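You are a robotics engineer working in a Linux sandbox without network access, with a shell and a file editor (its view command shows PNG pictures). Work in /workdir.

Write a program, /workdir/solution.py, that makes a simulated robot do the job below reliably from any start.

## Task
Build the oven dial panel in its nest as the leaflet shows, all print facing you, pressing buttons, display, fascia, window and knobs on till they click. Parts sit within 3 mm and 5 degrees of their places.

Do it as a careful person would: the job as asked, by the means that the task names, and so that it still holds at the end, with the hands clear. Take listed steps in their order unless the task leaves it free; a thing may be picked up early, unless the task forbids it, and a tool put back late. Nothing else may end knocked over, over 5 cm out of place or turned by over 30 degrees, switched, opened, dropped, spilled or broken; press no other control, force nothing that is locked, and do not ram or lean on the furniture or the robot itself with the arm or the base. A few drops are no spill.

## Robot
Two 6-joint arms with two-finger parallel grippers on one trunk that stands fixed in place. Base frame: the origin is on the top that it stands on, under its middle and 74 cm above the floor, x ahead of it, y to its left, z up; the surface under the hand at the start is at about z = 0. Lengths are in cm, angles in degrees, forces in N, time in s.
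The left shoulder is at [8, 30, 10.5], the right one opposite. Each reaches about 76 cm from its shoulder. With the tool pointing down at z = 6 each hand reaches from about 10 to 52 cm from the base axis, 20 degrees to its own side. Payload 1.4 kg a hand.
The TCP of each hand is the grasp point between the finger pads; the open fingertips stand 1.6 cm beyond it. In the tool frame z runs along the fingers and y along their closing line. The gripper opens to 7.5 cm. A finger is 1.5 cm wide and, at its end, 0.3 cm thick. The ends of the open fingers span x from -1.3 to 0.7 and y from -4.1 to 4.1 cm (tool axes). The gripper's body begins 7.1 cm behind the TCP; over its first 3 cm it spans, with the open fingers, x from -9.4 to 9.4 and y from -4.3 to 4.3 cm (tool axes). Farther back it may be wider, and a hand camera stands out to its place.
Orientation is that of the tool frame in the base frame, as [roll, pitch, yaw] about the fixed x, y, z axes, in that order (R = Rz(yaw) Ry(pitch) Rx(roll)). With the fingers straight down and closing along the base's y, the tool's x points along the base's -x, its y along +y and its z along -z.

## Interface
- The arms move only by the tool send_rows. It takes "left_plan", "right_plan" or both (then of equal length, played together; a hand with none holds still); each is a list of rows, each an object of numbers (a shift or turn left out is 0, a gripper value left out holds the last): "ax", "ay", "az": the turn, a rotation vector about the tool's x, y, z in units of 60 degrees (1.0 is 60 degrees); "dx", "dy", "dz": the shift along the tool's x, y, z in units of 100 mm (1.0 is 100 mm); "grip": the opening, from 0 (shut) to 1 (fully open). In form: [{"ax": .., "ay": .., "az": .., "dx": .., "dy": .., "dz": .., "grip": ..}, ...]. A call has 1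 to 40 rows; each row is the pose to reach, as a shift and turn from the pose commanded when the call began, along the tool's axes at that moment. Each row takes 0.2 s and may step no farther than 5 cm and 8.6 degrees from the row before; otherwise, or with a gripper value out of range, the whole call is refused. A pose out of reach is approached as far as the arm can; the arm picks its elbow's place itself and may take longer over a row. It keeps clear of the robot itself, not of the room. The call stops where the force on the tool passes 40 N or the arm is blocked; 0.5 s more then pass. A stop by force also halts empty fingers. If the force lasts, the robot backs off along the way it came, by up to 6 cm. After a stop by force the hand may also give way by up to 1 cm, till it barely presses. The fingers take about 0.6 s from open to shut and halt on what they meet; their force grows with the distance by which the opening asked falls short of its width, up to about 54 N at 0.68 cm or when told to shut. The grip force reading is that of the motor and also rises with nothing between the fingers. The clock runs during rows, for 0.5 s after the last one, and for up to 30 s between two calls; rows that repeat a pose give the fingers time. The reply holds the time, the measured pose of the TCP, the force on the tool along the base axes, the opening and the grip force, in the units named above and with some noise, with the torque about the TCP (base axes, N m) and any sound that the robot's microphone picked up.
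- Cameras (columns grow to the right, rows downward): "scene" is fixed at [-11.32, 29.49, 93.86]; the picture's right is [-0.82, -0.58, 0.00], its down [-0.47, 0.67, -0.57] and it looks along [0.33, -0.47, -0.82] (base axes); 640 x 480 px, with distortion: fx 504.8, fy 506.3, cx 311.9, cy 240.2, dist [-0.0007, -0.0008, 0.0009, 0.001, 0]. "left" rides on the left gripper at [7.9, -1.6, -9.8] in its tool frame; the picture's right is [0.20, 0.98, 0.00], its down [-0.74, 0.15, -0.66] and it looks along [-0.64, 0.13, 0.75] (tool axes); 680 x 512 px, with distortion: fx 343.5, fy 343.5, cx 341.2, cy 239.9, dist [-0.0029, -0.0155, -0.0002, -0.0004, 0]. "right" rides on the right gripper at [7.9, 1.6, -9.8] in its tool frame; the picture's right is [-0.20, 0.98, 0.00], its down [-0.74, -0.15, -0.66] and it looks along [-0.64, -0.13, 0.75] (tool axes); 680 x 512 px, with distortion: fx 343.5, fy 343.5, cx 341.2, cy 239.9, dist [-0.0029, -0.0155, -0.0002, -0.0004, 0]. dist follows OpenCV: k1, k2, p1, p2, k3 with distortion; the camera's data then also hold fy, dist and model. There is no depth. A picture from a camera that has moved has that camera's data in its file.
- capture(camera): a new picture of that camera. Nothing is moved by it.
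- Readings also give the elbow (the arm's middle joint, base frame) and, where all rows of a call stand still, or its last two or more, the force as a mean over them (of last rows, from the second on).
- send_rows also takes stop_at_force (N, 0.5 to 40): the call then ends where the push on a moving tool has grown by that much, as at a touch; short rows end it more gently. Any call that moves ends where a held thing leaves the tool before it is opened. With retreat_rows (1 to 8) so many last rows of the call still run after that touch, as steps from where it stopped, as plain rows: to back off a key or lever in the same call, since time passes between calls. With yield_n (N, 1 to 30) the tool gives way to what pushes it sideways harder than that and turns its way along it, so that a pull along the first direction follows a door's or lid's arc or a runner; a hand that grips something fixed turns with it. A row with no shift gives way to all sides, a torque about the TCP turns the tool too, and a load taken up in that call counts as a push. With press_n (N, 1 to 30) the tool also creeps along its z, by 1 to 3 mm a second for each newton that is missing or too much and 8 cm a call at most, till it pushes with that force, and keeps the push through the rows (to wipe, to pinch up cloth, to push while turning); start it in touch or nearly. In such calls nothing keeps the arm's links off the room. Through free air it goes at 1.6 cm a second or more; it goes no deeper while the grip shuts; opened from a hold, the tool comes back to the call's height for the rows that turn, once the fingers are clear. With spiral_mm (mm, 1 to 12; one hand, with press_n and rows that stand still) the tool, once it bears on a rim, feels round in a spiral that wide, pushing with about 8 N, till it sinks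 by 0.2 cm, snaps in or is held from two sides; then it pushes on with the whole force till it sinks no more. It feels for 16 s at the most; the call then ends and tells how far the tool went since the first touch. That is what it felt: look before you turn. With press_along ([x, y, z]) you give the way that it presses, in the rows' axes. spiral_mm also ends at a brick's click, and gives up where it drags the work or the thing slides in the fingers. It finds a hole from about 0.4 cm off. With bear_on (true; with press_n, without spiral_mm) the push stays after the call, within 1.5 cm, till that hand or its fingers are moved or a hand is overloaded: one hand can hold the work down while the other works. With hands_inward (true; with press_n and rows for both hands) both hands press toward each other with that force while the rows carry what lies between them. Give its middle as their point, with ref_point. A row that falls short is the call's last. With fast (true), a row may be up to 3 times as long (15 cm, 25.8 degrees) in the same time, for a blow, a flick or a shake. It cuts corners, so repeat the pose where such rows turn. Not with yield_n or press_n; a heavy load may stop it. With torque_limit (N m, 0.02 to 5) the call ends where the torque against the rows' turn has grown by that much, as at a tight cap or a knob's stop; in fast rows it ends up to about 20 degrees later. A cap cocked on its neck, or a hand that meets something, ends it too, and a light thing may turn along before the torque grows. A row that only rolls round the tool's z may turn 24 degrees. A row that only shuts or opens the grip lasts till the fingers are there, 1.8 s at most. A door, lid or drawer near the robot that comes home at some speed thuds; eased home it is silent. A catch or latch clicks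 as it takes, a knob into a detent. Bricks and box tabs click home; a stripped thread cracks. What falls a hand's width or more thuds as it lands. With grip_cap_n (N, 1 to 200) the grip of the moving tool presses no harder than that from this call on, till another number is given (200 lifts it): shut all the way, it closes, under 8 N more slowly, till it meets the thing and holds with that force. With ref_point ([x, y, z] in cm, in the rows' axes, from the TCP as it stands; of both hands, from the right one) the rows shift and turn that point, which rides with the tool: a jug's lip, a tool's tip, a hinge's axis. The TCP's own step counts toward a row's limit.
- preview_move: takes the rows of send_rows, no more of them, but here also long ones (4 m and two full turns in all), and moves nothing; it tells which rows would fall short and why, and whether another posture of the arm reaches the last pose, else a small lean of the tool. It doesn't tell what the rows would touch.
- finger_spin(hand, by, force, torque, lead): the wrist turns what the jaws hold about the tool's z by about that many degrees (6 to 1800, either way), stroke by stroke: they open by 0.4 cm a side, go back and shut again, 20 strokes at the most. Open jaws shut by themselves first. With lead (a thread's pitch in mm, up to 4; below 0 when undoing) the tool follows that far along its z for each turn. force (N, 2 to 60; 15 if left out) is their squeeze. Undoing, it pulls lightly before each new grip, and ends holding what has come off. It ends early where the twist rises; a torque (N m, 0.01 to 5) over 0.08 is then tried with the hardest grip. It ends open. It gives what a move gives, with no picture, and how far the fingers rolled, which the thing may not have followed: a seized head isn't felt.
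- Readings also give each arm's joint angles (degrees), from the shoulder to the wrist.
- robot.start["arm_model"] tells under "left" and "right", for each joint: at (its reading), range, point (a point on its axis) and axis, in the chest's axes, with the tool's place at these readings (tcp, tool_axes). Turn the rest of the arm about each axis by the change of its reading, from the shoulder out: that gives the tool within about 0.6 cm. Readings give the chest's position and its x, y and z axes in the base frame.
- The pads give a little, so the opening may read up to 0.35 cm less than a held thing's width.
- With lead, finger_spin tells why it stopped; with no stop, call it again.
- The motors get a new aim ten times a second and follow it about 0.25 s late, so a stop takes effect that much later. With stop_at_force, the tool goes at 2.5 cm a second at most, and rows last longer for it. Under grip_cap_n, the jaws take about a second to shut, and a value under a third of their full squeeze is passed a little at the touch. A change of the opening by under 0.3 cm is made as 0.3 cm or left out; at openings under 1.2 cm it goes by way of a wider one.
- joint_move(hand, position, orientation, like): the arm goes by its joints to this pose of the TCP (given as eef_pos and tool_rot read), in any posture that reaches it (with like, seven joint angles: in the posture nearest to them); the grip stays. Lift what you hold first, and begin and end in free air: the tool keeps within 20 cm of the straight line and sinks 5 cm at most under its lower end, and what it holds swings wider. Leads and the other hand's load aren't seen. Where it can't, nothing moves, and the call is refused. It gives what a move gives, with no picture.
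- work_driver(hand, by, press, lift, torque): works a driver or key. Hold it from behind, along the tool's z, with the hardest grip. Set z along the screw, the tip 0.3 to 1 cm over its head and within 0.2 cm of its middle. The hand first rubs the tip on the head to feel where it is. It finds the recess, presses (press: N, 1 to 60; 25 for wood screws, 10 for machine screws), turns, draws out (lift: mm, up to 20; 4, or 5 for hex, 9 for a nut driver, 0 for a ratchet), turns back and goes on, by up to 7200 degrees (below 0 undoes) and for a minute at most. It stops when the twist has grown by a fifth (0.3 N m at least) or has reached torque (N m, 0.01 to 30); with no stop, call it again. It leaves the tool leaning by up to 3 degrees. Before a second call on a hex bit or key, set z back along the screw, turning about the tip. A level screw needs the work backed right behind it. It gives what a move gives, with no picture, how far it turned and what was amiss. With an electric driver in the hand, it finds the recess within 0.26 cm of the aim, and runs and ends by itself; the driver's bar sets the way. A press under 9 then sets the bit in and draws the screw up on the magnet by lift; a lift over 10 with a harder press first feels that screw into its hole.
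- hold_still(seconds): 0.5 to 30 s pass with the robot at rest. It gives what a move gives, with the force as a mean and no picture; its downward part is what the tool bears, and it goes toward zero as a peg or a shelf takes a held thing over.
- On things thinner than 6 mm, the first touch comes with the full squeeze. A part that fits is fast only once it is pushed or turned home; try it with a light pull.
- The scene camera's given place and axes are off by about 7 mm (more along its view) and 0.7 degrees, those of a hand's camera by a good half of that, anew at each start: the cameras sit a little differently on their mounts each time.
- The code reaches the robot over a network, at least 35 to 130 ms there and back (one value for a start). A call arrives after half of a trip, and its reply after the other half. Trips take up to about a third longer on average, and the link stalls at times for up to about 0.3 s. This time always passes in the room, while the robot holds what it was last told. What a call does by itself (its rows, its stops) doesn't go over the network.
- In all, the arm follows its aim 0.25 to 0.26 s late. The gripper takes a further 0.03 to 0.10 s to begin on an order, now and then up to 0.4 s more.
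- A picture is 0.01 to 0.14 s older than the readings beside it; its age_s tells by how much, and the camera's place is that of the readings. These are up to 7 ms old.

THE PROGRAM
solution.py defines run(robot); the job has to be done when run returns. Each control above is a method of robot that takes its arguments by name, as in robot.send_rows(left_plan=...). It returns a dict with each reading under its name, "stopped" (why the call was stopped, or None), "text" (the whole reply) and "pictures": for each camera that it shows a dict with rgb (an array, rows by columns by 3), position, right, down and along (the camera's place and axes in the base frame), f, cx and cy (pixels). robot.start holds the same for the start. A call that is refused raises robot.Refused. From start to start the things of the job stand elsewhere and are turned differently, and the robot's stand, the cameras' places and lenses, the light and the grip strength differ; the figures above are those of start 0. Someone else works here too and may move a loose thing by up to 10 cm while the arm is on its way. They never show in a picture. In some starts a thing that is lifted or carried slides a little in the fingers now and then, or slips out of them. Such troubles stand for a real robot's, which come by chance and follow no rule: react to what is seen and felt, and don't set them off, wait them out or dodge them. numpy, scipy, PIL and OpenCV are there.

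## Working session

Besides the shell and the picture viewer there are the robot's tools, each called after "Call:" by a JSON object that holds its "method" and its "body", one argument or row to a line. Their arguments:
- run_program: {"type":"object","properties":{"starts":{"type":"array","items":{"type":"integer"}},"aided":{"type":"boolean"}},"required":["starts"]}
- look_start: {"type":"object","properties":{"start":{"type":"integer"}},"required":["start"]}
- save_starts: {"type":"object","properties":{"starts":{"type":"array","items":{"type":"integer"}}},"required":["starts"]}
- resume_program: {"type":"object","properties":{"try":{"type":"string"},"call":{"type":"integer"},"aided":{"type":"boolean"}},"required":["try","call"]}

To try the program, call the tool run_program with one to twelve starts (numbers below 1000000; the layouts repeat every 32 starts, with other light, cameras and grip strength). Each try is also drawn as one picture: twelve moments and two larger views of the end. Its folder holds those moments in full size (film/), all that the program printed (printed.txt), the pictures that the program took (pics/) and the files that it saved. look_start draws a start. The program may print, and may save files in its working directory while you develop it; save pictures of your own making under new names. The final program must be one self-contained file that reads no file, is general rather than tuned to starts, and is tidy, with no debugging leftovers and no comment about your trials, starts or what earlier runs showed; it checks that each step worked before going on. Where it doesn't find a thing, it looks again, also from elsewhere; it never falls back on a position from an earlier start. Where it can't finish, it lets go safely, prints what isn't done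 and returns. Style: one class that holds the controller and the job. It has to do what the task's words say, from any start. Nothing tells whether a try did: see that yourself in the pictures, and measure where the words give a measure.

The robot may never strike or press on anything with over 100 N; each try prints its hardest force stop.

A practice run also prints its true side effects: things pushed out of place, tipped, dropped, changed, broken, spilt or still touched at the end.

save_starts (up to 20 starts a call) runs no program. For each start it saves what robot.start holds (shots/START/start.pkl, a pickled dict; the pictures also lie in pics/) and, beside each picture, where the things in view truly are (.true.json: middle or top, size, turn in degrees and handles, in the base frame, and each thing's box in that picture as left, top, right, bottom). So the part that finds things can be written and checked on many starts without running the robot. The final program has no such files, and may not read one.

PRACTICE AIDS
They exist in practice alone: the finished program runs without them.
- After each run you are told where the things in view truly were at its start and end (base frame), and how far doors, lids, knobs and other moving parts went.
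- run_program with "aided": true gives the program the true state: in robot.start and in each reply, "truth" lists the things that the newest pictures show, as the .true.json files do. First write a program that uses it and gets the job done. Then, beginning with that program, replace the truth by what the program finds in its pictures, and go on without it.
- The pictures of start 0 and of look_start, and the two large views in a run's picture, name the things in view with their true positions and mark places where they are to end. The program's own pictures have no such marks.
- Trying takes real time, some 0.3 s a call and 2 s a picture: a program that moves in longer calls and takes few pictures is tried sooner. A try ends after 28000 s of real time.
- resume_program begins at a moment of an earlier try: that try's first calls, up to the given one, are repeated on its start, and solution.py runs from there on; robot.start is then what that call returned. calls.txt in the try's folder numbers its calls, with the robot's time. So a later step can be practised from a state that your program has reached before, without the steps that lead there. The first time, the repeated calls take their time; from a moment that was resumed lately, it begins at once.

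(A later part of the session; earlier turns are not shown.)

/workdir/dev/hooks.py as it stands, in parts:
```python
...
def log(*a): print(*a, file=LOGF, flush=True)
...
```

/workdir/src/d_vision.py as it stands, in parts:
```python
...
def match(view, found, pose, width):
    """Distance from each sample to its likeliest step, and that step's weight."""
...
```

```bash
cd /workdir && cat src/h_*.py dev/hooks.py dev/rv.py dev/sv.py dev/t_det.py
```

```text
    # ------------------------------------------------------------ taking, setting down and seating

    def posture(self, arm, tool):
        links = self.links_for(arm, tool, 0.5)
        if links is None:
            raise Hitch("a place is out of reach")
        return links

    def examine(self, arm, thing):
        """Looks at a loose part from near by, and finds it there anew."""
        shot = self.look(arm)
        result = self.seek(shot, thing, thing.pose, 0.6)
        thing.result = result
        if result.share < 0.45 or result.count < 20:
            raise Hitch("the %s isn't where it was" % thing.name)
        self.accept(shot, thing, result)

    def take(self, thing, pick):
        arm, grip = pick.arm, pick.grip
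        opening = min(grip.width + 1.5, 7.5)
        self.travel(arm, self.posture(arm, shift(*(3.0 * pick.pose[:3, 2])) @ pick.pose @ grip.pose), opening)
        self.examine(arm, thing)
        thing.pose = min((thing.pose @ option for option in self.turns(thing.kind, 1)),
                         key=lambda pose: abs(yaw_of(inverse(pick.pose) @ pose)))
        if abs(yaw_of(inverse(pick.pose) @ thing.pose)) > 20:
            return False
        self.glide(arm, thing.pose @ shift(z=1.8) @ grip.pose)
        if not self.measure(self.look(arm), thing):
            raise Hitch("the %s isn't where it was" % thing.name)
        self.settle(arm, thing.pose @ shift(z=1.6) @ grip.pose, TIPS, grip.width / 2, 0.2)
        self.glide(arm, thing.pose @ grip.pose)
        self.settle(arm, thing.pose @ grip.pose, TIPS, grip.width / 2, 0.07)
        slope = self.relation(arm, arm.links, thing)
        doubt = slope @ self.doubt @ slope.T
        self.set_fingers(arm, 0.0)
        if not grip.width - 0.5 < arm.opening < grip.width + 0.2:
            raise Hitch("the fingers missed the %s" % thing.name)
        # Shutting centres the part between the pads and squares it to them.
        off = to_twist(inverse(thing.pose @ grip.pose) @ self.tool(arm)) * [1, 0, 1, 0, 1, 0]
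        thing.taken = thing.grasp = inverse(grip.pose @ to_pose(off))
        lever = adjoint(grip.pose @ shift(*TIPS))
        thing.taken_doubt = doubt * 0.5 + lever @ spread(0.05, 0.05, 0.05, 0.7, 2.5, 0.7) @ lever.T
        thing.width, thing.squeezed = grip.width, arm.opening
        arm.held, thing.pose = thing, None
        self.glide(arm, shift(z=3.0) @ self.tool(arm))
        return True

    def lower(self, arm, goal, height):
        """Lowers the held part from above a pose onto it, in stages; returns how far above it stopped."""
        thing = arm.held
        for stage in np.linspace(height, -0.1, int(height / 0.7) + 2)[1:]:
            self.glide(arm, goal @ shift(z=stage) @ inverse(thing.grasp), 0.3)
            left = (inverse(goal) @ self.tool(arm) @ thing.grasp)[2, 3]
            if left > stage + 0.25:
                break
        return left

    def release(self, arm, room, lift):
        """Eases the push, opens the fingers and lifts them clear."""
        thing = arm.held
        self.send(arm, list(np.linspace(arm.command, arm.joints, 4)[1:]))
        self.put(thing, self.tool(arm) @ thing.grasp, spread(0.3, 0.3, 0.2, 3, 3, 3))
        arm.held = None
        self.set_fingers(arm, thing.width + room)
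        self.glide(arm, shift(z=lift) @ self.tool(arm))

    def set_down(self, arm, pose):
        thing = arm.held
        self.travel(arm, self.posture(arm, pose @ shift(z=3.0) @ inverse(thing.grasp)))
        self.look(arm)
        self.glide(arm, pose @ shift(z=0.6) @ inverse(thing.grasp))
        self.lower(arm, pose, 0.6)
        self.release(arm, 1.5, 3.0)
        self.examine(arm, thing)

    def seat(self, arm, seat):
        thing = arm.held
        kind = thing.kind

        def goal(height):
            return self.nest.pose @ seat @ shift(z=height) @ inverse(thing.grasp)

        def foot():
            return apply(thing.grasp, [0, 0, kind.low])

        hover = self.hover_height(thing, seat)
        self.travel(arm, self.posture(arm, goal(hover)))
        self.look(arm)
        self.glide(arm, goal(hover - 0.5))
        self.glide(arm, goal(kind.entry + 0.5))
        self.look(arm)
        self.settle(arm, goal(kind.entry + 0.25), foot(), kind.length / 2, 0.05)
        self.look(arm)
        self.settle(arm, goal(kind.entry + 0.25), foot(), kind.length / 2, 0.05)
        self.sounds = ""
        left = self.lower(arm, self.nest.pose @ seat, kind.entry + 0.25)
        for force in (12, 22, 33) if kind.clicks else (6,):
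            self.push(arm, goal(min(left, 0.1)), foot(), -force * Z)
            if "click" in self.sounds:
                break
        self.release(arm, 0.6, 3.0)
        self.measure(self.look(arm), thing)
        self.add_to_panel(thing, seat)

    def add_to_panel(self, thing, seat):
        panel, shape = self.nest.kind, moved(thing.kind.shape, seat)
        shape.edges = shape.edges[np.any(shape.edges[:, 24:27] != TABLE, axis=1)]
        self.nest.kind = Record(**{**vars(panel), "shape": joined([panel.shape, shape]),
                                   "high": max(panel.high, seat[2, 3] + thing.kind.high)})
        thing.pose, thing.fitted = None, True

    def in_the_way(self, kind, pose, *but):
        """The loose parts that lie on or against a thing at this pose."""
        solids = moved(bulk(0, 0, kind.length, kind.width, kind.low, kind.high + 5), pose).solids
        return [thing for thing in self.things if thing.kind.grips and thing.pose is not None
                and not any(thing is other for other in but)
                and distances(apply(thing.pose, self.outline_points(thing.kind)), solids).min() < 0.8]

    def move_aside(self, thing):
        seat = next(seat for name, seat in STEPS if name == thing.name)
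        way = self.detour(thing, self.seatings(thing, seat))
        if way is None:
            raise Hitch("there is no way to move the %s" % thing.name)
        if self.take(thing, way.pick):
            self.set_down(way.pick.arm, way.place.pose)

    def fit_part(self, name, seat):
        for _ in range(8):
            blockers = self.in_the_way(self.nest.kind, self.nest.pose)
            if blockers:
                self.move_aside(blockers[0])
                continue
            parts = [thing for thing in self.things if thing.name == name and thing.pose is not None]
            if not parts:
                raise Hitch("the %s wasn't found" % name)
            thing = parts[0]
            way = self.direct(thing, thing.pose, self.seatings(thing, seat))
            if way is None or way.cost > 6:
                self.move_aside(thing)
            elif self.take(thing, way.pick):
                return self.seat(way.pick.arm, seat @ turn(Z, round(yaw_of(inverse(self.nest.pose @ seat) @ way.place.pose) / 90) * 90))
        raise Hitch("the %s couldn't be taken" % name)

    def recover(self, hitch):
        for arm in self.arms:
            if not arm.parked:
                self.set_fingers(arm, min(arm.opening + 0.5, 7.5))
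                self.park(arm)
        self.survey()

    def build(self):
        for arm in self.arms:
            self.find_mount(arm, self.robot.start["pictures"][arm.hand])
        self.survey()
        for name, seat in STEPS:
            for attempt in range(3):
                try:
                    self.fit_part(name, seat)
                    break
                except Hitch as hitch:
                    if attempt == 2 or any(arm.held for arm in self.arms) or "stopped" in str(hitch):
                        raise
                    self.recover(hitch)
        for arm in self.arms:
            self.park(arm)


def run(robot):
    PanelBuilder(robot).build()


# ---------------------------------------------------------------- DEV HOOKS (not part of the final file)
import pickle, traceback, time, zlib
np.set_printoptions(precision=2, suppress=True, linewidth=200)
FITTED = [0]; LOGF = None; REC = []; CTL = []
def log(*a): print(*a, file=LOGF, flush=True)
def wrap(name, before=None, after=None):
    f = getattr(PanelBuilder, name)
    def g(self, *a, **k):
        c = before(self, *a, **k) if before else None
        r = f(self, *a, **k)
        if after: after(self, r, c, *a, **k)
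        return r
    setattr(PanelBuilder, name, g)
def rel(self, arm):
    return to_twist(inverse(self.nest.pose) @ self.tool(arm) @ arm.held.grasp)
def res(t): return '%s s%.2f n%d' % (t.name, t.result.share, t.result.count)
def b_send(self, arm, rows, opening=None): return arm.joints.copy(), arm.command.copy(), self.calls
def a_send(self, r, c, arm, rows, opening=None):
    CTL.append((arm.hand, sys._getframe(2).f_code.co_name, c[0], c[1], rows[-1], arm.joints.copy(), len(rows), arm.held and arm.held.name))
def a_note(self, r, c, arm, reply):
    extra = [l for l in reply['text'].split('\n') if not l.startswith(('left', 'right', 'clock', 'chest'))]
    if extra: log('      TEXT', extra)
def a_shot(self, r, c, arm, picture):
    r.i = len(REC); REC.append(dict(hand=arm.hand, jpg=cv2.imencode('.jpg', picture['rgb'], [1, 97])[1], meta={k: v for k, v in picture.items() if k != 'rgb'}, opening=arm.opening, mount=arm.mount, fits=[], cam=self.camera(r), call=self.calls, links=r.links))
def keep(shot, t, result, tag=''):
    REC[shot.i]['fits'].append((t.name + tag, result.pose, result.share, result.count, FITTED[0]))
def a_measure(self, r, c, shot, t):
    if t.result.count:
        keep(shot, t, t.result)
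        if not self.surveying and t.name not in ('tray', 'rest'): log('      #%d' % shot.i, res(t), r, 'moved', to_twist(inverse(c) @ t.result.pose))
def b_measure(self, shot, t): return inverse(self.camera(shot)) @ t.pose
def a_held(self, r, c, shot):
    t = shot.arm.held; keep(shot, t, t.result, '*'); log('      #%d held' % shot.i, res(t), 'vs taken', to_twist(inverse(t.taken) @ t.grasp), 'w %.2f' % shot.arm.opening)
def a_accept(self, r, c, shot, t, result):
    keep(shot, t, result)
    if not self.surveying: log('      #%d accept %s s%.2f n%d' % (shot.i, t.name, result.share, result.count), t.pose[:3, 3], 'yaw %.1f lean %.1f' % (yaw_of(t.pose), lean_of(t.pose)))
def b_survey(self): self.surveying = True; log('SURVEY call', self.calls)
def a_survey(self, r, c):
    self.surveying = False
    log('  ' + '; '.join('%s %s' % (t.name, 'MISSING' if t.pose is None else '%.1f,%.1f,%.0f c%.0f s%.0f' % (*t.pose[:2, 3], yaw_of(t.pose), t.best.colour * 100, t.best.share * 100)) for t in self.things if not t.fitted))
def b_take(self, t, pick): log('  take', t.name, pick.arm.hand, 'tilt', pick.grip.tilt, 'w', pick.grip.width, 'cost %.1f' % pick.cost, 'q', self.links_for(pick.arm, pick.pose @ pick.grip.pose).round(), 'call', self.calls)
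def a_take(self, r, c, t, pick):
    if r: log('    taken: w %.2f' % t.squeezed, 'off', to_twist(pick.grip.pose @ t.taken))
def a_settle(self, r, c, arm, goal, point, *a): log('    settle %d calls' % (self.calls - c), apply(self.tool(arm), point) - apply(goal, point), to_twist(self.tool(arm) @ inverse(goal))[3:])
def a_lower(self, r, c, arm, goal, h): log('    lower: left %.2f' % r, to_twist(inverse(goal) @ self.tool(arm) @ arm.held.grasp), 'F', self.reply[arm.hand + '_wrist_force'])
def a_push(self, r, c, arm, goal, point, force): log('    push %.0f' % np.linalg.norm(force), rel(self, arm) if arm.held else apply(inverse(self.nest.pose) @ self.tool(arm), point), 'F', self.reply[arm.hand + '_wrist_force'])
def b_add(self, t, seat): FITTED[0] += 1; log('    SEATED', t.name, to_twist(inverse(self.nest.pose @ seat) @ t.pose))
import sys
wrap('send', b_send, a_send); wrap('note', None, a_note); wrap('make_shot', None, a_shot); wrap('measure', b_measure, a_measure); wrap('measure_held', None, a_held)
wrap('accept', None, a_accept); wrap('survey', b_survey, a_survey); wrap('take', b_take, a_take); wrap('settle', lambda self, *a: self.calls, a_settle)
wrap('lower', None, a_lower); wrap('push', None, a_push); wrap('add_to_panel', b_add)
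wrap('fit_part', lambda self, name, seat: (save(self), log('STEP', name, seat[:3, 3], 'call', self.calls, 'clock', self.reply['clock'], 'real %.0f' % (time.time() - T0))))
wrap('set_down', lambda self, arm, pose: log('  set down at', pose[:3, 3], round(yaw_of(pose))))
wrap('seat', lambda self, arm, seat, *a: log('  seat', arm.held.name, 'q', self.posture(arm, self.nest.pose @ seat @ inverse(arm.held.grasp)).round(), 'call', self.calls))
wrap('recover', lambda self, h: log('HITCH', h))
def save(self):
    robot, self.robot = self.robot, None; reply, self.reply = self.reply, None
    for t in self.things:
        if getattr(t, 'best', None): t.best.shot = t.best.result = None
        t.result = None
    pickle.dump(self.__dict__, open('state%d.pkl' % self.calls, 'wb')) if SAVE else None
    self.robot, self.reply = robot, reply
class Counting:
    def __init__(s, robot): s.r = robot; s.start = robot.start; s.Refused = robot.Refused; s.b = None
    def __getattr__(s, k):
        f = getattr(s.r, k)
        def g(**kw):
            s.b.calls += 1; return f(**kw)
        return g
SAVE = False
def run(robot):
    global LOGF, T0
    LOGF = open('log.txt', 'w'); T0 = time.time(); c = Counting(robot); b = c.b = PanelBuilder(c); b.calls = 0; b.surveying = False
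    try: b.build()
    except Exception as e: log(traceback.format_exc()[-900:]); print('FAILED', repr(e))
    finally:
        log('END calls', b.calls, 'real %.0f' % (time.time() - T0)); pickle.dump(REC, open('rec.pkl', 'wb')); pickle.dump(CTL, open('ctl.pkl', 'wb'))
"""rv.py RUN_start idx[:name|:raw|:x,y,w,h],.. [scale]  -- draws recorded fits"""
from core import *
def shape_of(name,parts):
    s=KINDS[name.strip('*')].shape
    if name=='nest' and parts: s=joined([s]+[moved(KINDS[n].shape,seat) for n,seat in STEPS[:parts]])
    return s
def rec(run): return pickle.load(open(f'/workdir/runs/{run}/rec.pkl','rb'))
def view_of(r,grip=True):
    p=dict(r['meta']); p['rgb']=cv2.imdecode(r['jpg'],1); v=make_view(p,np.ones(3))
    if grip: cover_gripper(v,r['hand'],r['mount'],r['opening'])
    return v
if __name__=='__main__':
    R=rec(sys.argv[1]); sc=float(sys.argv[3]) if len(sys.argv)>3 else 1.3; ims=[]
    for spec in sys.argv[2].split(';' if ';' in sys.argv[2] or ':' in sys.argv[2] else ','):
        if not spec: continue
        i,*o=spec.split(':'); r=R[int(i)]; raw='raw' in o; v=view_of(r,not raw)
        names=[x for x in o if x.strip('*') in KINDS]; box=[x for x in o if ',' in x]
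        items=[] if raw else [(shape_of(f[0],f[4] if isinstance(f[4],int) else 0),f[1]) for f in r['fits'] if not names or f[0] in names]
        im=draw(v,items,sc,crop=bool(names) and not box)
        if box: x,y,w,h=(np.array(box[0].split(','),int)*sc).astype(int); im=im[y:y+h,x:x+w].copy()
        cv2.putText(im,i,(3,14),0,.5,(0,255,255)); ims.append(im)
    sheet(ims)
from core import *
exec(compile(''.join(open(f).read() for f in sorted(glob.glob('/workdir/src/[e-z]_*.py'))),'cls','exec'))
NAME={'plate':'grey back plate','board':'dial board','fascia':'black fascia','display':'digit display','spacer':'brass spacer','knob':'silver-topped knob',**{c:c+' button' for c in BUTTON_COLOURS}}
def load(s):
    L=pickle.load(open(f'/workdir/runs/010_start{s}/log.pkl','rb'))
    start=dict(L[0][3]); start['pictures']={'left':L[0][2],'right':L[1][2]}
    b=PanelBuilder(Record(start=start)); shots=[]; truth={}
    for i,(tag,h,p,r,t) in enumerate(L):
        for x in t or []: truth[x['name'],tuple(x['centre'])]=x
        arm=b.arms[h=='right']; arm.opening=r[h+'_gripper_width']; arm.links=joints_for(h,tool(r,h))
        if tag=='start': b.find_mount(arm,p)
        elif tag!='open': shots.append(b.make_shot(arm,p)); shots[-1].i=i
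    return b,shots,list(truth.values())
def restore(s):
    b,shots,truth=load(s); d,A,P=pickle.load(open(f'/tmp/sv{s}.pkl','rb')); b.doubt=d
    for a,(e,m) in zip(b.arms,A): a.errors=e
    for t,p in zip(b.things,P): t.pose=p
    b.by={t.name:t for t in b.things}
    return b,shots,truth
def crop(b,sh,P,r=45,sc=3):
    px=project(sh.view,apply(inverse(b.camera(sh)),P))
    if not np.isfinite(px).all() or not(0<px[0]<680 and 0<px[1]<512) : return None
    im=cv2.getRectSubPix(np.clip(sh.view.rgb,0,255).astype('u1'),(2*r,2*r),tuple(px))[::-1,::-1,::-1]
    return cv2.resize(im,None,fx=sc,fy=sc,interpolation=cv2.INTER_CUBIC)
from sv import *
for s in map(int,sys.argv[1].split(',')):
    b,shots,truth=load(s); t0=time.time(); out=[]
    for th in b.things:
        (b.find_leaflet if th.name=='leaflet' else b.find)(th,shots)
    for th in b.things:
        T=[t for t in truth if t['name']==NAME.get(th.name)]; k=th.kind
        if th.pose is None: out.append(f'{th.name} MISSING'+(' c%.2f s%.2f'%(th.best.colour,th.best.share) if th.best else '')); continue
        c=apply(th.pose,[0,0,(k.low+k.high)/2]); e=''
        if T:
            t=min(T,key=lambda t:np.linalg.norm(c-t['centre'])); e=' e(%.1f %.1f %.1f)'%tuple(c-t['centre'])
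            if not k.round: e+=' y%.0f t%.0f/%.0f'%((yaw_of(th.pose)-t['yaw']+180)%360-180,lean_of(th.pose),t['tilt'])
        else: e=' (%.1f %.1f %.1f %.0f)'%(*th.pose[:3,3],yaw_of(th.pose))
        if len(sys.argv)>2: e+=getattr(th,'log','')
        elif k.round and th.best.colour*th.best.share**2>.24 and np.linalg.norm(c-t['centre'])<1: continue
        out.append('%s c%.0f s%.0f%s'%(th.name[:4],th.best.colour*100,th.best.share*100,e))
    print(s,'%.0fs'%(time.time()-t0),'; '.join(out))
    if 0: print('   ',[a.errors[:6].round(1).tolist() for a in b.arms],np.sqrt(np.diag(b.doubt))[:6])
    pickle.dump((b.doubt,[(a.errors,a.mount) for a in b.arms],[t.pose for t in b.things]),open(f'/tmp/sv{s}.pkl','wb'))
```

View /workdir/runs/012_start0/film.png

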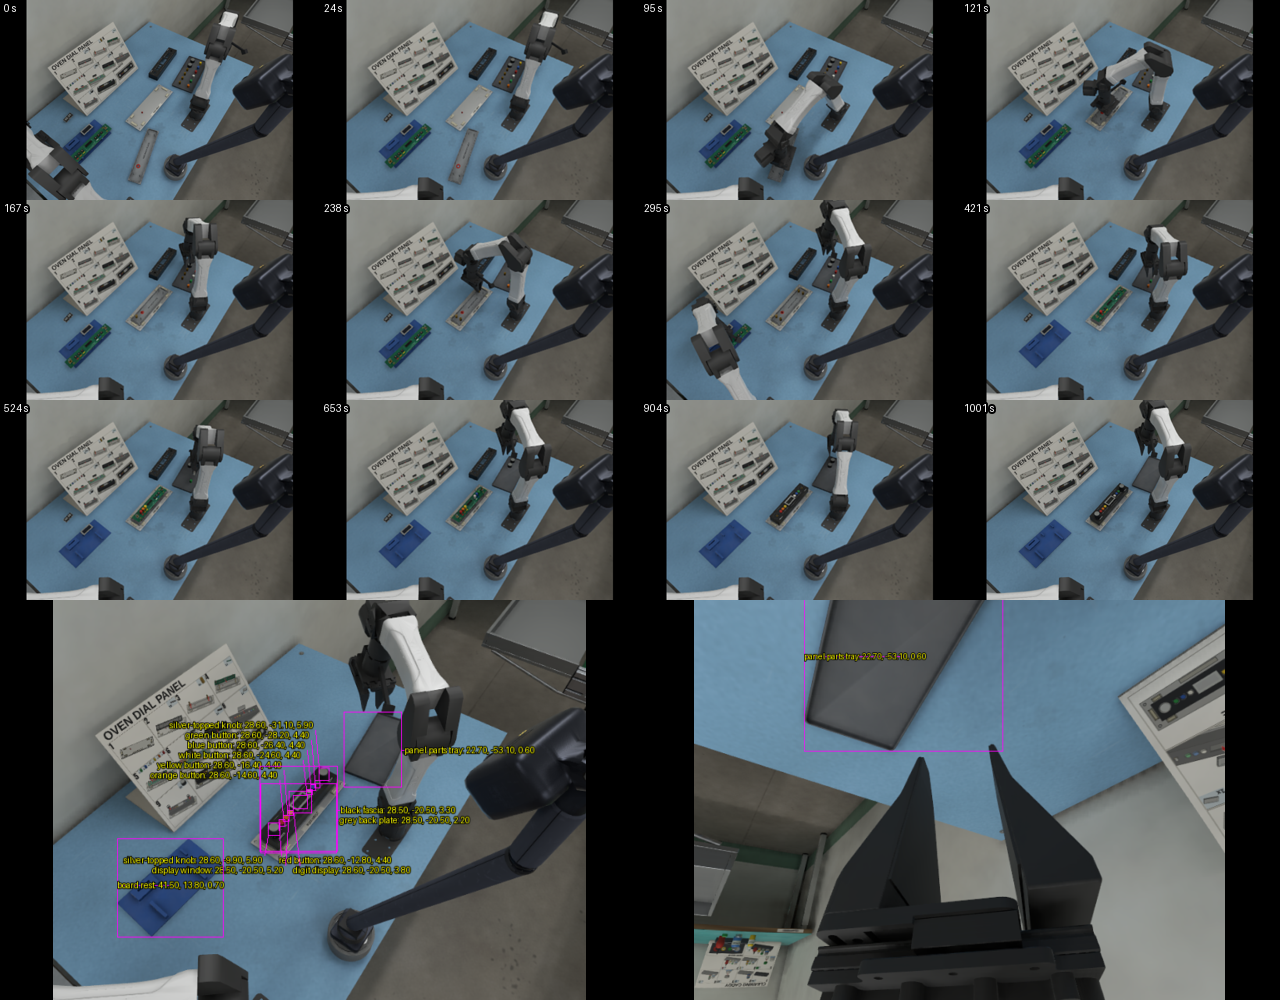

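```bash
cd /workdir && sed -n '/STEP display/,$p' runs/012_start0/log.txt | cut -c1-170 | head -120; cat dev/core.py | head -40
```

```text
STEP display [0.   0.   3.73] call 386 clock 647.6 real 1150
  take display left tilt 15 w 5.0 cost 1.6 q [-23.  58.  43.  56.  12.  25.] call 386
      #86 accept display s0.76 n129 [58.23  9.68  1.34] yaw -83.8 lean 18.4
      #87 display s0.71 n120 True moved [-0.04 -0.1   0.09  0.86 -0.2  -0.06]
    settle 0 calls [-0.09  0.05 -0.01] [-0.1   1.02  0.12]
    settle 3 calls [-0.05  0.02  0.02] [-0.02  0.22  0.2 ]
    taken: w 4.88 off [-0.   -0.25 -0.21 -0.18  0.   -0.  ]
  set down at [28.53  0.49  1.4 ] -120
      #88 held display s0.74 n110 vs taken [ 0.01  0.05  0.04  1.29  0.21 -0.12] w 4.88
      #88 nest s0.54 n256 True moved [ 0.17 -0.05  0.17  0.69 -0.76 -0.79]
    lower: left 0.24 [-0.01 -0.16  0.24 -0.02 -0.09  0.14] F [-1.0, 0.7, 4.1]
      #89 nest s0.55 n243 True moved [ 0.14 -0.08  0.08  0.62 -0.41 -0.44]
      #89 accept display s0.68 n116 [28.02  0.87  1.49] yaw -120.0 lean 16.9
  take display right tilt 0 w 2.2 cost 0.2 q [ 63.  37.  80.  64. -19.  -5.] call 406
      #90 nest s0.76 n103 True moved [-0.08 -0.3   0.03 -0.68  0.33  0.08]
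      #90 accept display s0.76 n135 [28.11  0.61  1.45] yaw -119.6 lean 16.4
      #91 nest s0.79 n112 True moved [-0.06 -0.23  0.19 -0.54  0.29  0.16]
      #91 display s0.74 n131 True moved [ 0.01  0.03 -0.05  1.27 -0.21 -0.  ]
    settle 0 calls [-0.01 -0.16 -0.06] [ 0.35  0.56 -0.27]
    settle 3 calls [ 0.03  0.02 -0.02] [0.97 0.37 0.55]
    taken: w 2.09 off [-0.    0.    0.03 -0.   -0.63  0.  ]
  seat display q [ 32.  -0. 120.  59.  -0.  56.] call 418
      #92 held display s0.69 n88 vs taken [ 0.01 -0.02  0.    1.08  0.06 -0.09] w 2.09
      #92 nest s0.81 n380 True moved [ 0.07 -0.2  -0.04 -0.17  0.01 -0.06]
      #93 held display s0.70 n90 vs taken [ 0.   -0.03 -0.    1.21 -0.08 -0.06] w 2.09
      #93 nest s0.79 n365 True moved [ 0.   -0.04 -0.01  0.17  0.04 -0.01]
    settle 1 calls [-0.02 -0.01  0.04] [0.02 0.39 0.82]
      #94 held display s0.70 n90 vs taken [-0.   -0.02 -0.01  1.24 -0.01 -0.05] w 2.09
      #94 nest s0.78 n354 True moved [-0.03 -0.01  0.    0.12  0.1  -0.  ]
    settle 2 calls [-0.03 -0.    0.02] [0.05 0.33 0.19]
    lower: left 0.43 [ 0.02  0.03  0.43 -0.05  0.06  0.05] F [0.5, 0.1, 7.8]
    push 12 [ 0.01 -0.03  3.86 -0.06  0.18 -0.09] F [0.1, 0.7, 14.7]
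      TEXT ['heard: snap']
    push 22 [-0.06 -0.05  3.53 -0.36  0.29  0.01] F [-1.3, -0.1, 22.0]
    push 33 [ 0.03 -0.28  3.1  -1.06  0.01 -0.  ] F [0.8, 0.7, 29.8]
      #95 nest s0.72 n455 True moved [ 0.03 -0.01  0.04 -0.64 -0.08  0.1 ]
      #95 display s0.76 n135 True moved [-0.03  0.02  0.06 -0.96 -0.14  0.05]
    SEATED display [-0.01  0.01  0.01 -0.86  0.01  0.18]
STEP fascia [0. 0. 4.] call 436 clock 745.5 real 1309
  take fascia right tilt 0 w 5.8 cost 0.1 q [-35.  35.  79.  64.  -2. -50.] call 436
      #96 accept fascia s0.86 n408 [ 40.37 -49.77   3.3 ] yaw 96.6 lean 0.0
      #97 fascia s0.86 n417 True moved [-0.01  0.03 -0.07  0.14  0.15 -0.01]
    settle 1 calls [ 0.08 -0.06  0.04] [ 0.12 -0.08  0.44]
    settle 2 calls [-0.03  0.01  0.04] [0.39 0.45 0.06]
    taken: w 5.75 off [ 0.1  -0.   -0.06  0.    0.14  0.  ]
  seat fascia q [ 33.   1. 122.  56.  -2.  56.] call 447
      #98 held fascia s0.83 n343 vs taken [ 0.01 -0.   -0.    0.14  0.09  0.14] w 5.75
      #98 nest s0.94 n78 True moved [ 0.04 -0.19 -0.03 -0.33 -0.09  0.11]
      #99 held fascia s0.77 n319 vs taken [ 0.02 -0.    0.01 -0.17  0.06  0.13] w 5.75
      #99 nest s0.95 n71 True moved [ 0.01 -0.1  -0.01 -0.18 -0.02  0.05]
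    settle 1 calls [0.01 0.03 0.03] [0.26 0.72 0.01]
      #100 held fascia s0.77 n318 vs taken [ 0.02 -0.    0.01 -0.1   0.07  0.13] w 5.75
      #100 nest s0.94 n71 True moved [ 0.02 -0.05 -0.01 -0.09 -0.03  0.06]
    settle 8 calls [-0.01 -0.02  0.06] [0.3  0.65 0.09]
    lower: left 0.63 [0.04 0.02 0.63 0.09 0.1  0.12] F [2.1, -0.3, 8.7]
    push 12 [-0.09 -0.04  4.52 -0.19  0.51  0.16] F [-1.1, -0.5, 18.0]
    push 22 [ 0.01 -0.23  4.22 -0.8   0.23  0.18] F [-0.8, -1.0, 25.9]
    push 33 [-0.13 -0.32  3.88 -0.99  0.83  0.17] F [-1.3, -1.5, 32.4]
      #101 nest s0.33 n304 False moved [ 0.03  0.07  0.1  -0.73  0.1   0.03]
      #101 fascia s0.83 n403 True moved [ 0.12  0.12  0.02 -1.22  1.12 -0.03]
    SEATED fascia [ 0.09  0.13  0.48 -1.04  2.14 -0.03]
STEP window [0.   0.   4.55] call 472 clock 801.5 real 1407
  take window left tilt 0 w 3.0 cost 0.2 q [-33.  49.  58.  75.  -0. -62.] call 472
      #102 nest s0.31 n67 False moved [ 0.14 -0.07  0.08 -0.79  0.3   0.57]
      #102 accept window s0.82 n98 [45.03  9.18  1.85] yaw 86.8 lean 0.1
      #103 nest s0.30 n62 False moved [ 0.03 -0.   -0.18 -0.38  0.55  0.25]
      #103 window s0.81 n97 True moved [-0.01 -0.01  0.02 -0.07  0.11  0.1 ]
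    settle 0 calls [0.07 0.07 0.27] [-0.13 -0.06  0.22]
    settle 6 calls [-0.04  0.04  0.05] [-0.2   0.36 -0.67]
    taken: w 2.88 off [ 0.04  0.   -0.03  0.    0.2   0.  ]
  set down at [25.51  0.5   0.9 ] -90
      #104 held window s0.17 n15 vs taken [0. 0. 0. 0. 0. 0.] w 2.88
      #104 nest s0.46 n80 True moved [-0.04 -0.15  0.23  0.08 -0.01 -0.08]
    lower: left 0.07 [-0.14 -0.04  0.07 -0.18  0.16 -0.21] F [0.2, -1.0, 3.4]
      #105 nest s0.54 n173 True moved [-0.03  0.02  0.06  0.07  0.01  0.26]
      #105 accept window s0.67 n80 [25.53  0.63  0.99] yaw -89.7 lean 0.5
  take window right tilt 0 w 3.0 cost 0.1 q [62. 31. 87. 60. -1. 27.] call 495
      #106 nest s0.40 n38 False moved [-0.09 -0.44  0.01 -0.4   0.51 -0.57]
      #106 accept window s0.58 n69 [25.33  0.47  1.29] yaw -89.5 lean 0.5
      #107 nest s0.38 n38 False moved [-0.08 -0.14  0.18 -0.14  0.23  0.27]
      #107 window s0.58 n69 True moved [ 0.    0.01 -0.    0.1   0.01 -0.05]
    settle 1 calls [-0.02  0.02 -0.1 ] [ 0.25  0.45 -0.08]
    settle 1 calls [0.01 0.01 0.06] [0.28 0.37 0.86]
    taken: w 2.88 off [-0.    0.   -0.06  0.    0.3   0.  ]
  seat window q [ 33.  -1. 118.  61.  -1.  56.] call 506
      #108 held window s0.85 n75 vs taken [-0.05  0.01  0.04 -0.27 -0.06 -0.43] w 2.88
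      #108 nest s0.62 n289 True moved [ 0.2  -0.15  0.43 -1.19  0.37 -0.13]
      #109 held window s0.91 n80 vs taken [-0.04  0.01  0.01 -0.21 -0.25 -0.45] w 2.88
      #109 nest s0.59 n285 True moved [-0.01  0.01  0.01 -0.9   0.32 -0.15]
    settle 1 calls [ 0.01  0.   -0.02] [0.   0.48 0.47]
      #110 held window s0.94 n83 vs taken [-0.04  0.01  0.01 -0.3  -0.2  -0.45] w 2.88
      #110 nest s0.71 n347 True moved [-0.02 -0.07 -0.26 -0.54 -0.26  0.34]
    settle 1 calls [-0.01 -0.02 -0.03] [-0.08  0.58  0.18]
    lower: left 0.25 [ 0.01 -0.07  0.25  0.12 -0.15  0.08] F [2.8, 1.6, 3.5]
    push 12 [ -0.11  -0.     4.63   0.87   0.34 179.99] F [0.3, 1.3, 14.2]
      TEXT ['heard: snap, snap']
    push 22 [ -0.15  -0.08   4.36   1.03   0.81 179.93] F [-1.9, -0.3, 21.2]
    push 33 [ -0.06  -0.32   3.93   0.42   2.23 179.87] F [-0.4, 1.5, 29.4]
      #111 nest s0.78 n506 True moved [-0.03  0.   -0.1  -0.46  0.17  0.2 ]
      #111 window s0.98 n117 True moved [-0.01 -0.07  0.25 -0.99  0.37  0.12]
    SEATED window [ 0.04 -0.01  0.16 -0.63 -0.26  0.07]
STEP knob [-10.6   0.    6. ] call 522 clock 895.2 real 1520
  take knob right tilt 0 w 2.8 cost 0.0 q [-59.  38.  75.  65.  -1.  -2.] call 522
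      #112 accept knob s0.59 n37 [ 27.01 -62.89   2.28] yaw -0.0 lean 0.3
      #113 knob s0.55 n34 True moved [-0.07 -0.08 -0.02 -0.09  0.2  -0.02]
    settle 1 calls [-0.06  0.1   0.01] [ 0.54  0.72 -0.89]
    settle 3 calls [ 0.01  0.   -0.08] [0.72 0.3  0.83]
    taken: w 2.69 off [-0.03  0.    0.04  0.   -0.75  0.  ]
  seat knob q [ 48.  14. 100.  65.  -2.  40.] call 534
      #114 held knob s0.51 n16 vs taken [ 0.08  0.01  0.05 -0.21  0.8   0.  ] w 2.69
      #114 nest s0.80 n278 True moved [-0.   -0.16  0.08 -1.05  0.4   0.19]
      #115 held knob s0.62 n19 vs taken [ 0.08  0.    0.05 -0.32  0.78  0.  ] w 2.69
      #115 nest s0.83 n270 True moved [ 0.01 -0.11 -0.06 -0.75  0.2   0.04]
    settle 3 calls [ 0.01 -0.02  0.03] [-0.12  0.05  0.61]
      #116 held knob s0.62 n19 vs taken [ 0.09  0.    0.04 -0.29  0.73  0.  ] w 2.69
      #116 nest s0.82 n267 True moved [-0.02  0.02  0.02 -0.31  0.19  0.03]
    settle 0 calls [-0.01 -0.01 -0.01] [-0.17  0.07  0.62]
    lower: left -0.11 [-0.07  0.02 -0.11 -0.02  0.01  0.13] F [0.5, 0.1, 2.1]
      TEXT ['heard: snap']
    push 12 [ -10.69   -0.04    5.64   -0.39   -0.54 -179.85] F [-2.3, 0.8, 12.6]
import pickle,glob,sys,time
for _f in sorted(glob.glob('/workdir/src/[a-d]_*.py')): exec(compile(open(_f).read(),_f,'exec'))
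np.set_printoptions(precision=2,suppress=True,linewidth=170)
def cam(p):
    T=np.eye(4); T[:3,:3]=Rotation.from_matrix(np.array([p['right'],p['down'],p['along']]).T).as_matrix(); T[:3,3]=p['position']; return T
def tool(r,h):
    T=np.eye(4); T[:3,:3]=Rotation.from_euler('xyz',r[h+'_tool_rot'],degrees=True).as_matrix(); T[:3,3]=r[h+'_eef_pos']; return T
def draw(view,items,sc=2,crop=True,pad=25):
    im=np.clip(view.rgb,0,255).astype('u1')[:,:,::-1].copy(); im[view.free==0]=im[view.free==0]//2+[0,0,30]
    im=cv2.resize(im,None,fx=sc,fy=sc,interpolation=cv2.INTER_CUBIC); al=[]
    for shape,pose in items:
        seen=visible_edges(shape,inverse(pose)[:3,3]); f=find_edges(view,seen,pose,3,view.free) if len(seen.index) else None
        if f is None: continue
        g,w=match(view,f,pose,1.6); al.append(f.pixels)
        for p,ww in zip(f.pixels,w): cv2.circle(im,tuple(np.int32(((p+.5)*sc-.5)*16)),14,(0,255,0) if ww>.4 else (0,0,255),-1,cv2.LINE_AA,4)
    if crop and al:
        a=np.vstack(al); x0,y0=np.maximum((a.min(0)-pad)*sc,0).astype(int); x1,y1=((a.max(0)+pad)*sc).astype(int); im=im[y0:y1,x0:x1]
    return im[::-1,::-1].copy()
def sheet(ims,path='/workdir/view/a.png',W=1800):
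    rows=[];cur=[]
    for im in ims:
        if cur and sum(i.shape[1] for i in cur)+im.shape[1]>W: rows.append(cur);cur=[]
        cur.append(im)
    rows.append(cur); out=[]
    for r in rows:
        H=max(i.shape[0] for i in r); out.append(np.hstack([np.pad(i,((0,H-i.shape[0]),(0,2),(0,0))) for i in r]))
    W=max(o.shape[1] for o in out); cv2.imwrite(path,np.vstack([np.pad(o,((0,2),(0,W-o.shape[1]),(0,0))) for o in out]))
def diff(make,d,k,arg,s):
    for e in (1e-5,-1e-5):
        t=make({**d,k:d[k]+e},*arg).edges
        if len(t)==len(s.edges): return (t[:,:3]-s.edges[:,:3])/e
    return s.edges[:,:3]*0
def bundle(make,d,free,obs,its=4,sig=.3,reach=(5,3)):
    """obs: list of Record(view,pose,guess,doubt,arg); refines d[free] and the poses"""
    d=dict(d); d0=dict(d)
    for it in range(its):
        A=np.eye(len(free))/sig**2; b=np.array([(d0[k]-d[k])/sig**2 for k in free]); cache={}
        for o in obs:
            arg=getattr(o,'arg',())
            if arg not in cache:
```

```bash
cd /workdir && ls runs | tail -12; python - <<'E'
import re,glob,collections
D=collections.defaultdict(list); H=collections.defaultdict(list)
for f in sorted(glob.glob('runs/01[12]_*/log.txt')):
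    cur=None
    for l in open(f):
        m=re.match(r'  seat (\w+)',l)
        if m: cur=m[1]; s=f[5:8]+'_'+f.split('start')[1][:-8]+':'; continue
        m=re.search(r'held (\w+) s([\d.]+) n(\d+)',l)
        if m: H[m[1]].append((float(m[2]),int(m[3])))
        if cur:
            m=re.search(r'lower: left (\S+)',l)
            if m: s+=' L'+m[1]
            m=re.search(r'push (\d+) \[\s*(\S+)\s+(\S+)\s+(\S+)',l)
            if m: s+=' %s:%s'%(m[1],m[4])
            if 'snap' in l: s+=' *'
            if 'SEATED' in l: D['button' if cur in 'red orange yellow white blue green'.split() else cur].append(s+' => '+' '.join(l.split('[')[1].split()[:3])); cur=None
for k,v in D.items():
    print(k)
    for x in v[:14]: print('   ',x)
import numpy as np
for k,v in H.items(): v=np.array(v); print(k,len(v),np.percentile(v[:,0],[0,10,50]).round(2),np.percentile(v[:,1],[0,10,50]))
E
```

```text
010_start16
010_start2
010_start24
010_start26
010_start29
010_start7
011_start0
011_start14
012_start0
012_start14
012_start2
012_start5
plate
    011_14: L-0.06 6:-0.11 => 0.25 -0.23 -0.5
    012_0: L-0.08 6:-0.15 => -0.01 0.03 -0.09
    012_14: L0.14 6:-0.03 => 0.19 -0.11 0.02
    012_2: L-0.04 6:-0.08 => -0.07 0.03 -0.03
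    012_5: L0.12 6:-0.02 => -0.2 -0.14 0.05
spacer
    011_14: L-0.12 6:1.81 => 0.05 0. -0.22
    011_14: L-0.05 6:1.86 => 0.01 -0.04 -0.2
    011_14: L2.51 6:4.36 => 0.13 -0.1 2.51
    011_14: L0.02 6:2.06 => 0.03 0.02 -0.01
    012_0: L2.38 6:4.29 => 0.04 0.14 2.41
    012_0: L-0.14 6:1.88 => 0.04 -0.07 -0.14
    012_0: L-0.17 6:1.86 => 0.08 0.02 -0.14
    012_0: L-0.09 6:1.96 => 0.05 0.02 -0.09
    012_14: L-0.10 6:1.89 => -0.02 -0.05 -0.09
    012_14: L0.07 6:1.89 => 0.07 -0.1 -0.14
    012_14: L-0.03 6:2.01 => 0.03 0.02 -0.02
    012_14: L2.48 6:3.88 => 0.46 -0.02 1.99
    012_2: L-0.13 6:1.91 => 0.04 0.05 -0.13
    012_2: L-0.05 6:1.95 => 0.01 0. -0.11
board
    012_0: L-0.09 6:2.07 => 0.03 -0.01 -0.06
    012_14: L-0.16 6:2.06 => -0.09 -0.03 0.04
    012_5: L0.24 6:2.48 => -0.15 -0.13 0.22
button
    012_0: L-0.07 * 12:4.2 22:4.12 33:3.66 => 0.06 -0.04 -0.07
    012_0: L-0.14 * 12:3.98 22:3.91 33:3.46 => 0.12 -0.03 -0.32
    012_0: L-0.13 * 12:4.01 22:3.92 33:3.49 => 0.12 -0.04 -0.3
    012_0: L-0.08 * 12:4.04 22:3.96 33:3.63 => 0.12 -0.03 -0.26
    012_0: L-0.19 * 12:3.91 22:3.83 33:3.41 => 0.2 -0.1 -0.41
    012_0: L-0.00 * 12:3.97 22:3.89 33:3.49 => 0.15 -0.07 -0.38
    012_14: L-0.10 * 12:4.2 22:4.1 33:3.67 => 0.03 -0.03 -0.14
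    012_14: L0.05 * 12:4.25 22:4.2 33:3.77 => 0.01 -0.04 -0.1
    012_14: L-0.02 * 12:4.13 22:4.05 33:3.66 => 0.09 0.02 -0.24
    012_14: L-0.02 * 12:4.22 22:4.13 33:3.76 => 0.07 -0.02 -0.15
    012_14: L-0.09 12:3.98 * 22:3.84 33:3.43 => 0.16 -0.06 -0.36
    012_14: L0.06 12:4.04 22:3.89 33:3.44 => 0.15 -0.07 -0.3
    012_5: L0.17 * 12:4.43 22:4.3 33:3.81 => -0.04 0.01 0.09
    012_5: L-0.08 * 12:4.12 22:4.01 33:3.56 => 0.07 -0. -0.19
display
    012_0: L0.43 12:3.86 * 22:3.53 33:3.1 => -0.01 0.01 0.01
    012_14: L0.38 12:3.76 * 22:3.4 33:2.99 => 0.07 0.01 -0.24
    012_5: L0.32 12:3.72 * 22:3.22 33:2.87 => 0.12 -0.04 -0.35
fascia
    012_0: L0.63 12:4.52 22:4.22 33:3.88 => 0.09 0.13 0.48
    012_14: L0.63 * 12:4.46 22:4.33 33:3.97 => 0.25 0.11 0.66
    012_5: L0.73 12:4.59 22:4.18 33:4.04 => -0.02 -0.19 0.88
window
    012_0: L0.25 12:4.63 * 22:4.36 33:3.93 => 0.04 -0.01 0.16
    012_14: L0.35 12:4.71 * 22:4.5 33:4.16 => -0.02 -0.04 0.27
    012_5: L0.52 12:4.92 * 22:4.67 33:4.29 => -0.05 0.06 0.51
knob
    012_0: L-0.11 * 12:5.64 22:5.52 33:5.03 => 0.01 -0.04 -0.18
    012_0: L-0.08 * 12:5.66 22:5.58 33:5.18 => 0.02 -0.03 -0.18
    012_14: L-0.06 12:5.71 22:5.57 33:5.1 => 0.12 0.01 -0.07
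    012_14: L0.26 12:5.87 22:5.64 33:5.26 => 0.18 -0.02 0.17
    012_5: L0.27 12:6.04 22:5.81 33:5.26 => 0.03 0.05 0.26
    012_5: L0.05 12:5.75 22:5.62 33:5.21 => 0.04 -0.05 0.01
plate 16 [0.24 0.24 0.39] [44. 45. 73.]
spacer 60 [0.28 0.42 0.49] [4. 6. 7.]
board 11 [0.73 0.75 0.83] [130. 135. 444.]
red 9 [0.07 0.1  0.88] [0. 0. 7.]
orange 9 [0.68 0.69 0.81] [5. 5. 6.]
yellow 9 [0.69 0.75 0.82] [4.  4.8 5. ]
white 9 [0.39 0.58 0.66] [3.  3.8 5. ]
blue 9 [0.41 0.46 0.68] [2.  2.8 5. ]
green 9 [0.45 0.57 0.69] [3.  3.8 4. ]
display 16 [0.68 0.68 0.72] [83. 84. 90.]
fascia 9 [0.57 0.59 0.77] [190.  196.4 310. ]
window 12 [0.17 0.24 0.88] [15.  20.5 78.5]
knob 18 [0.5  0.51 0.6 ] [16. 17. 20.]
```

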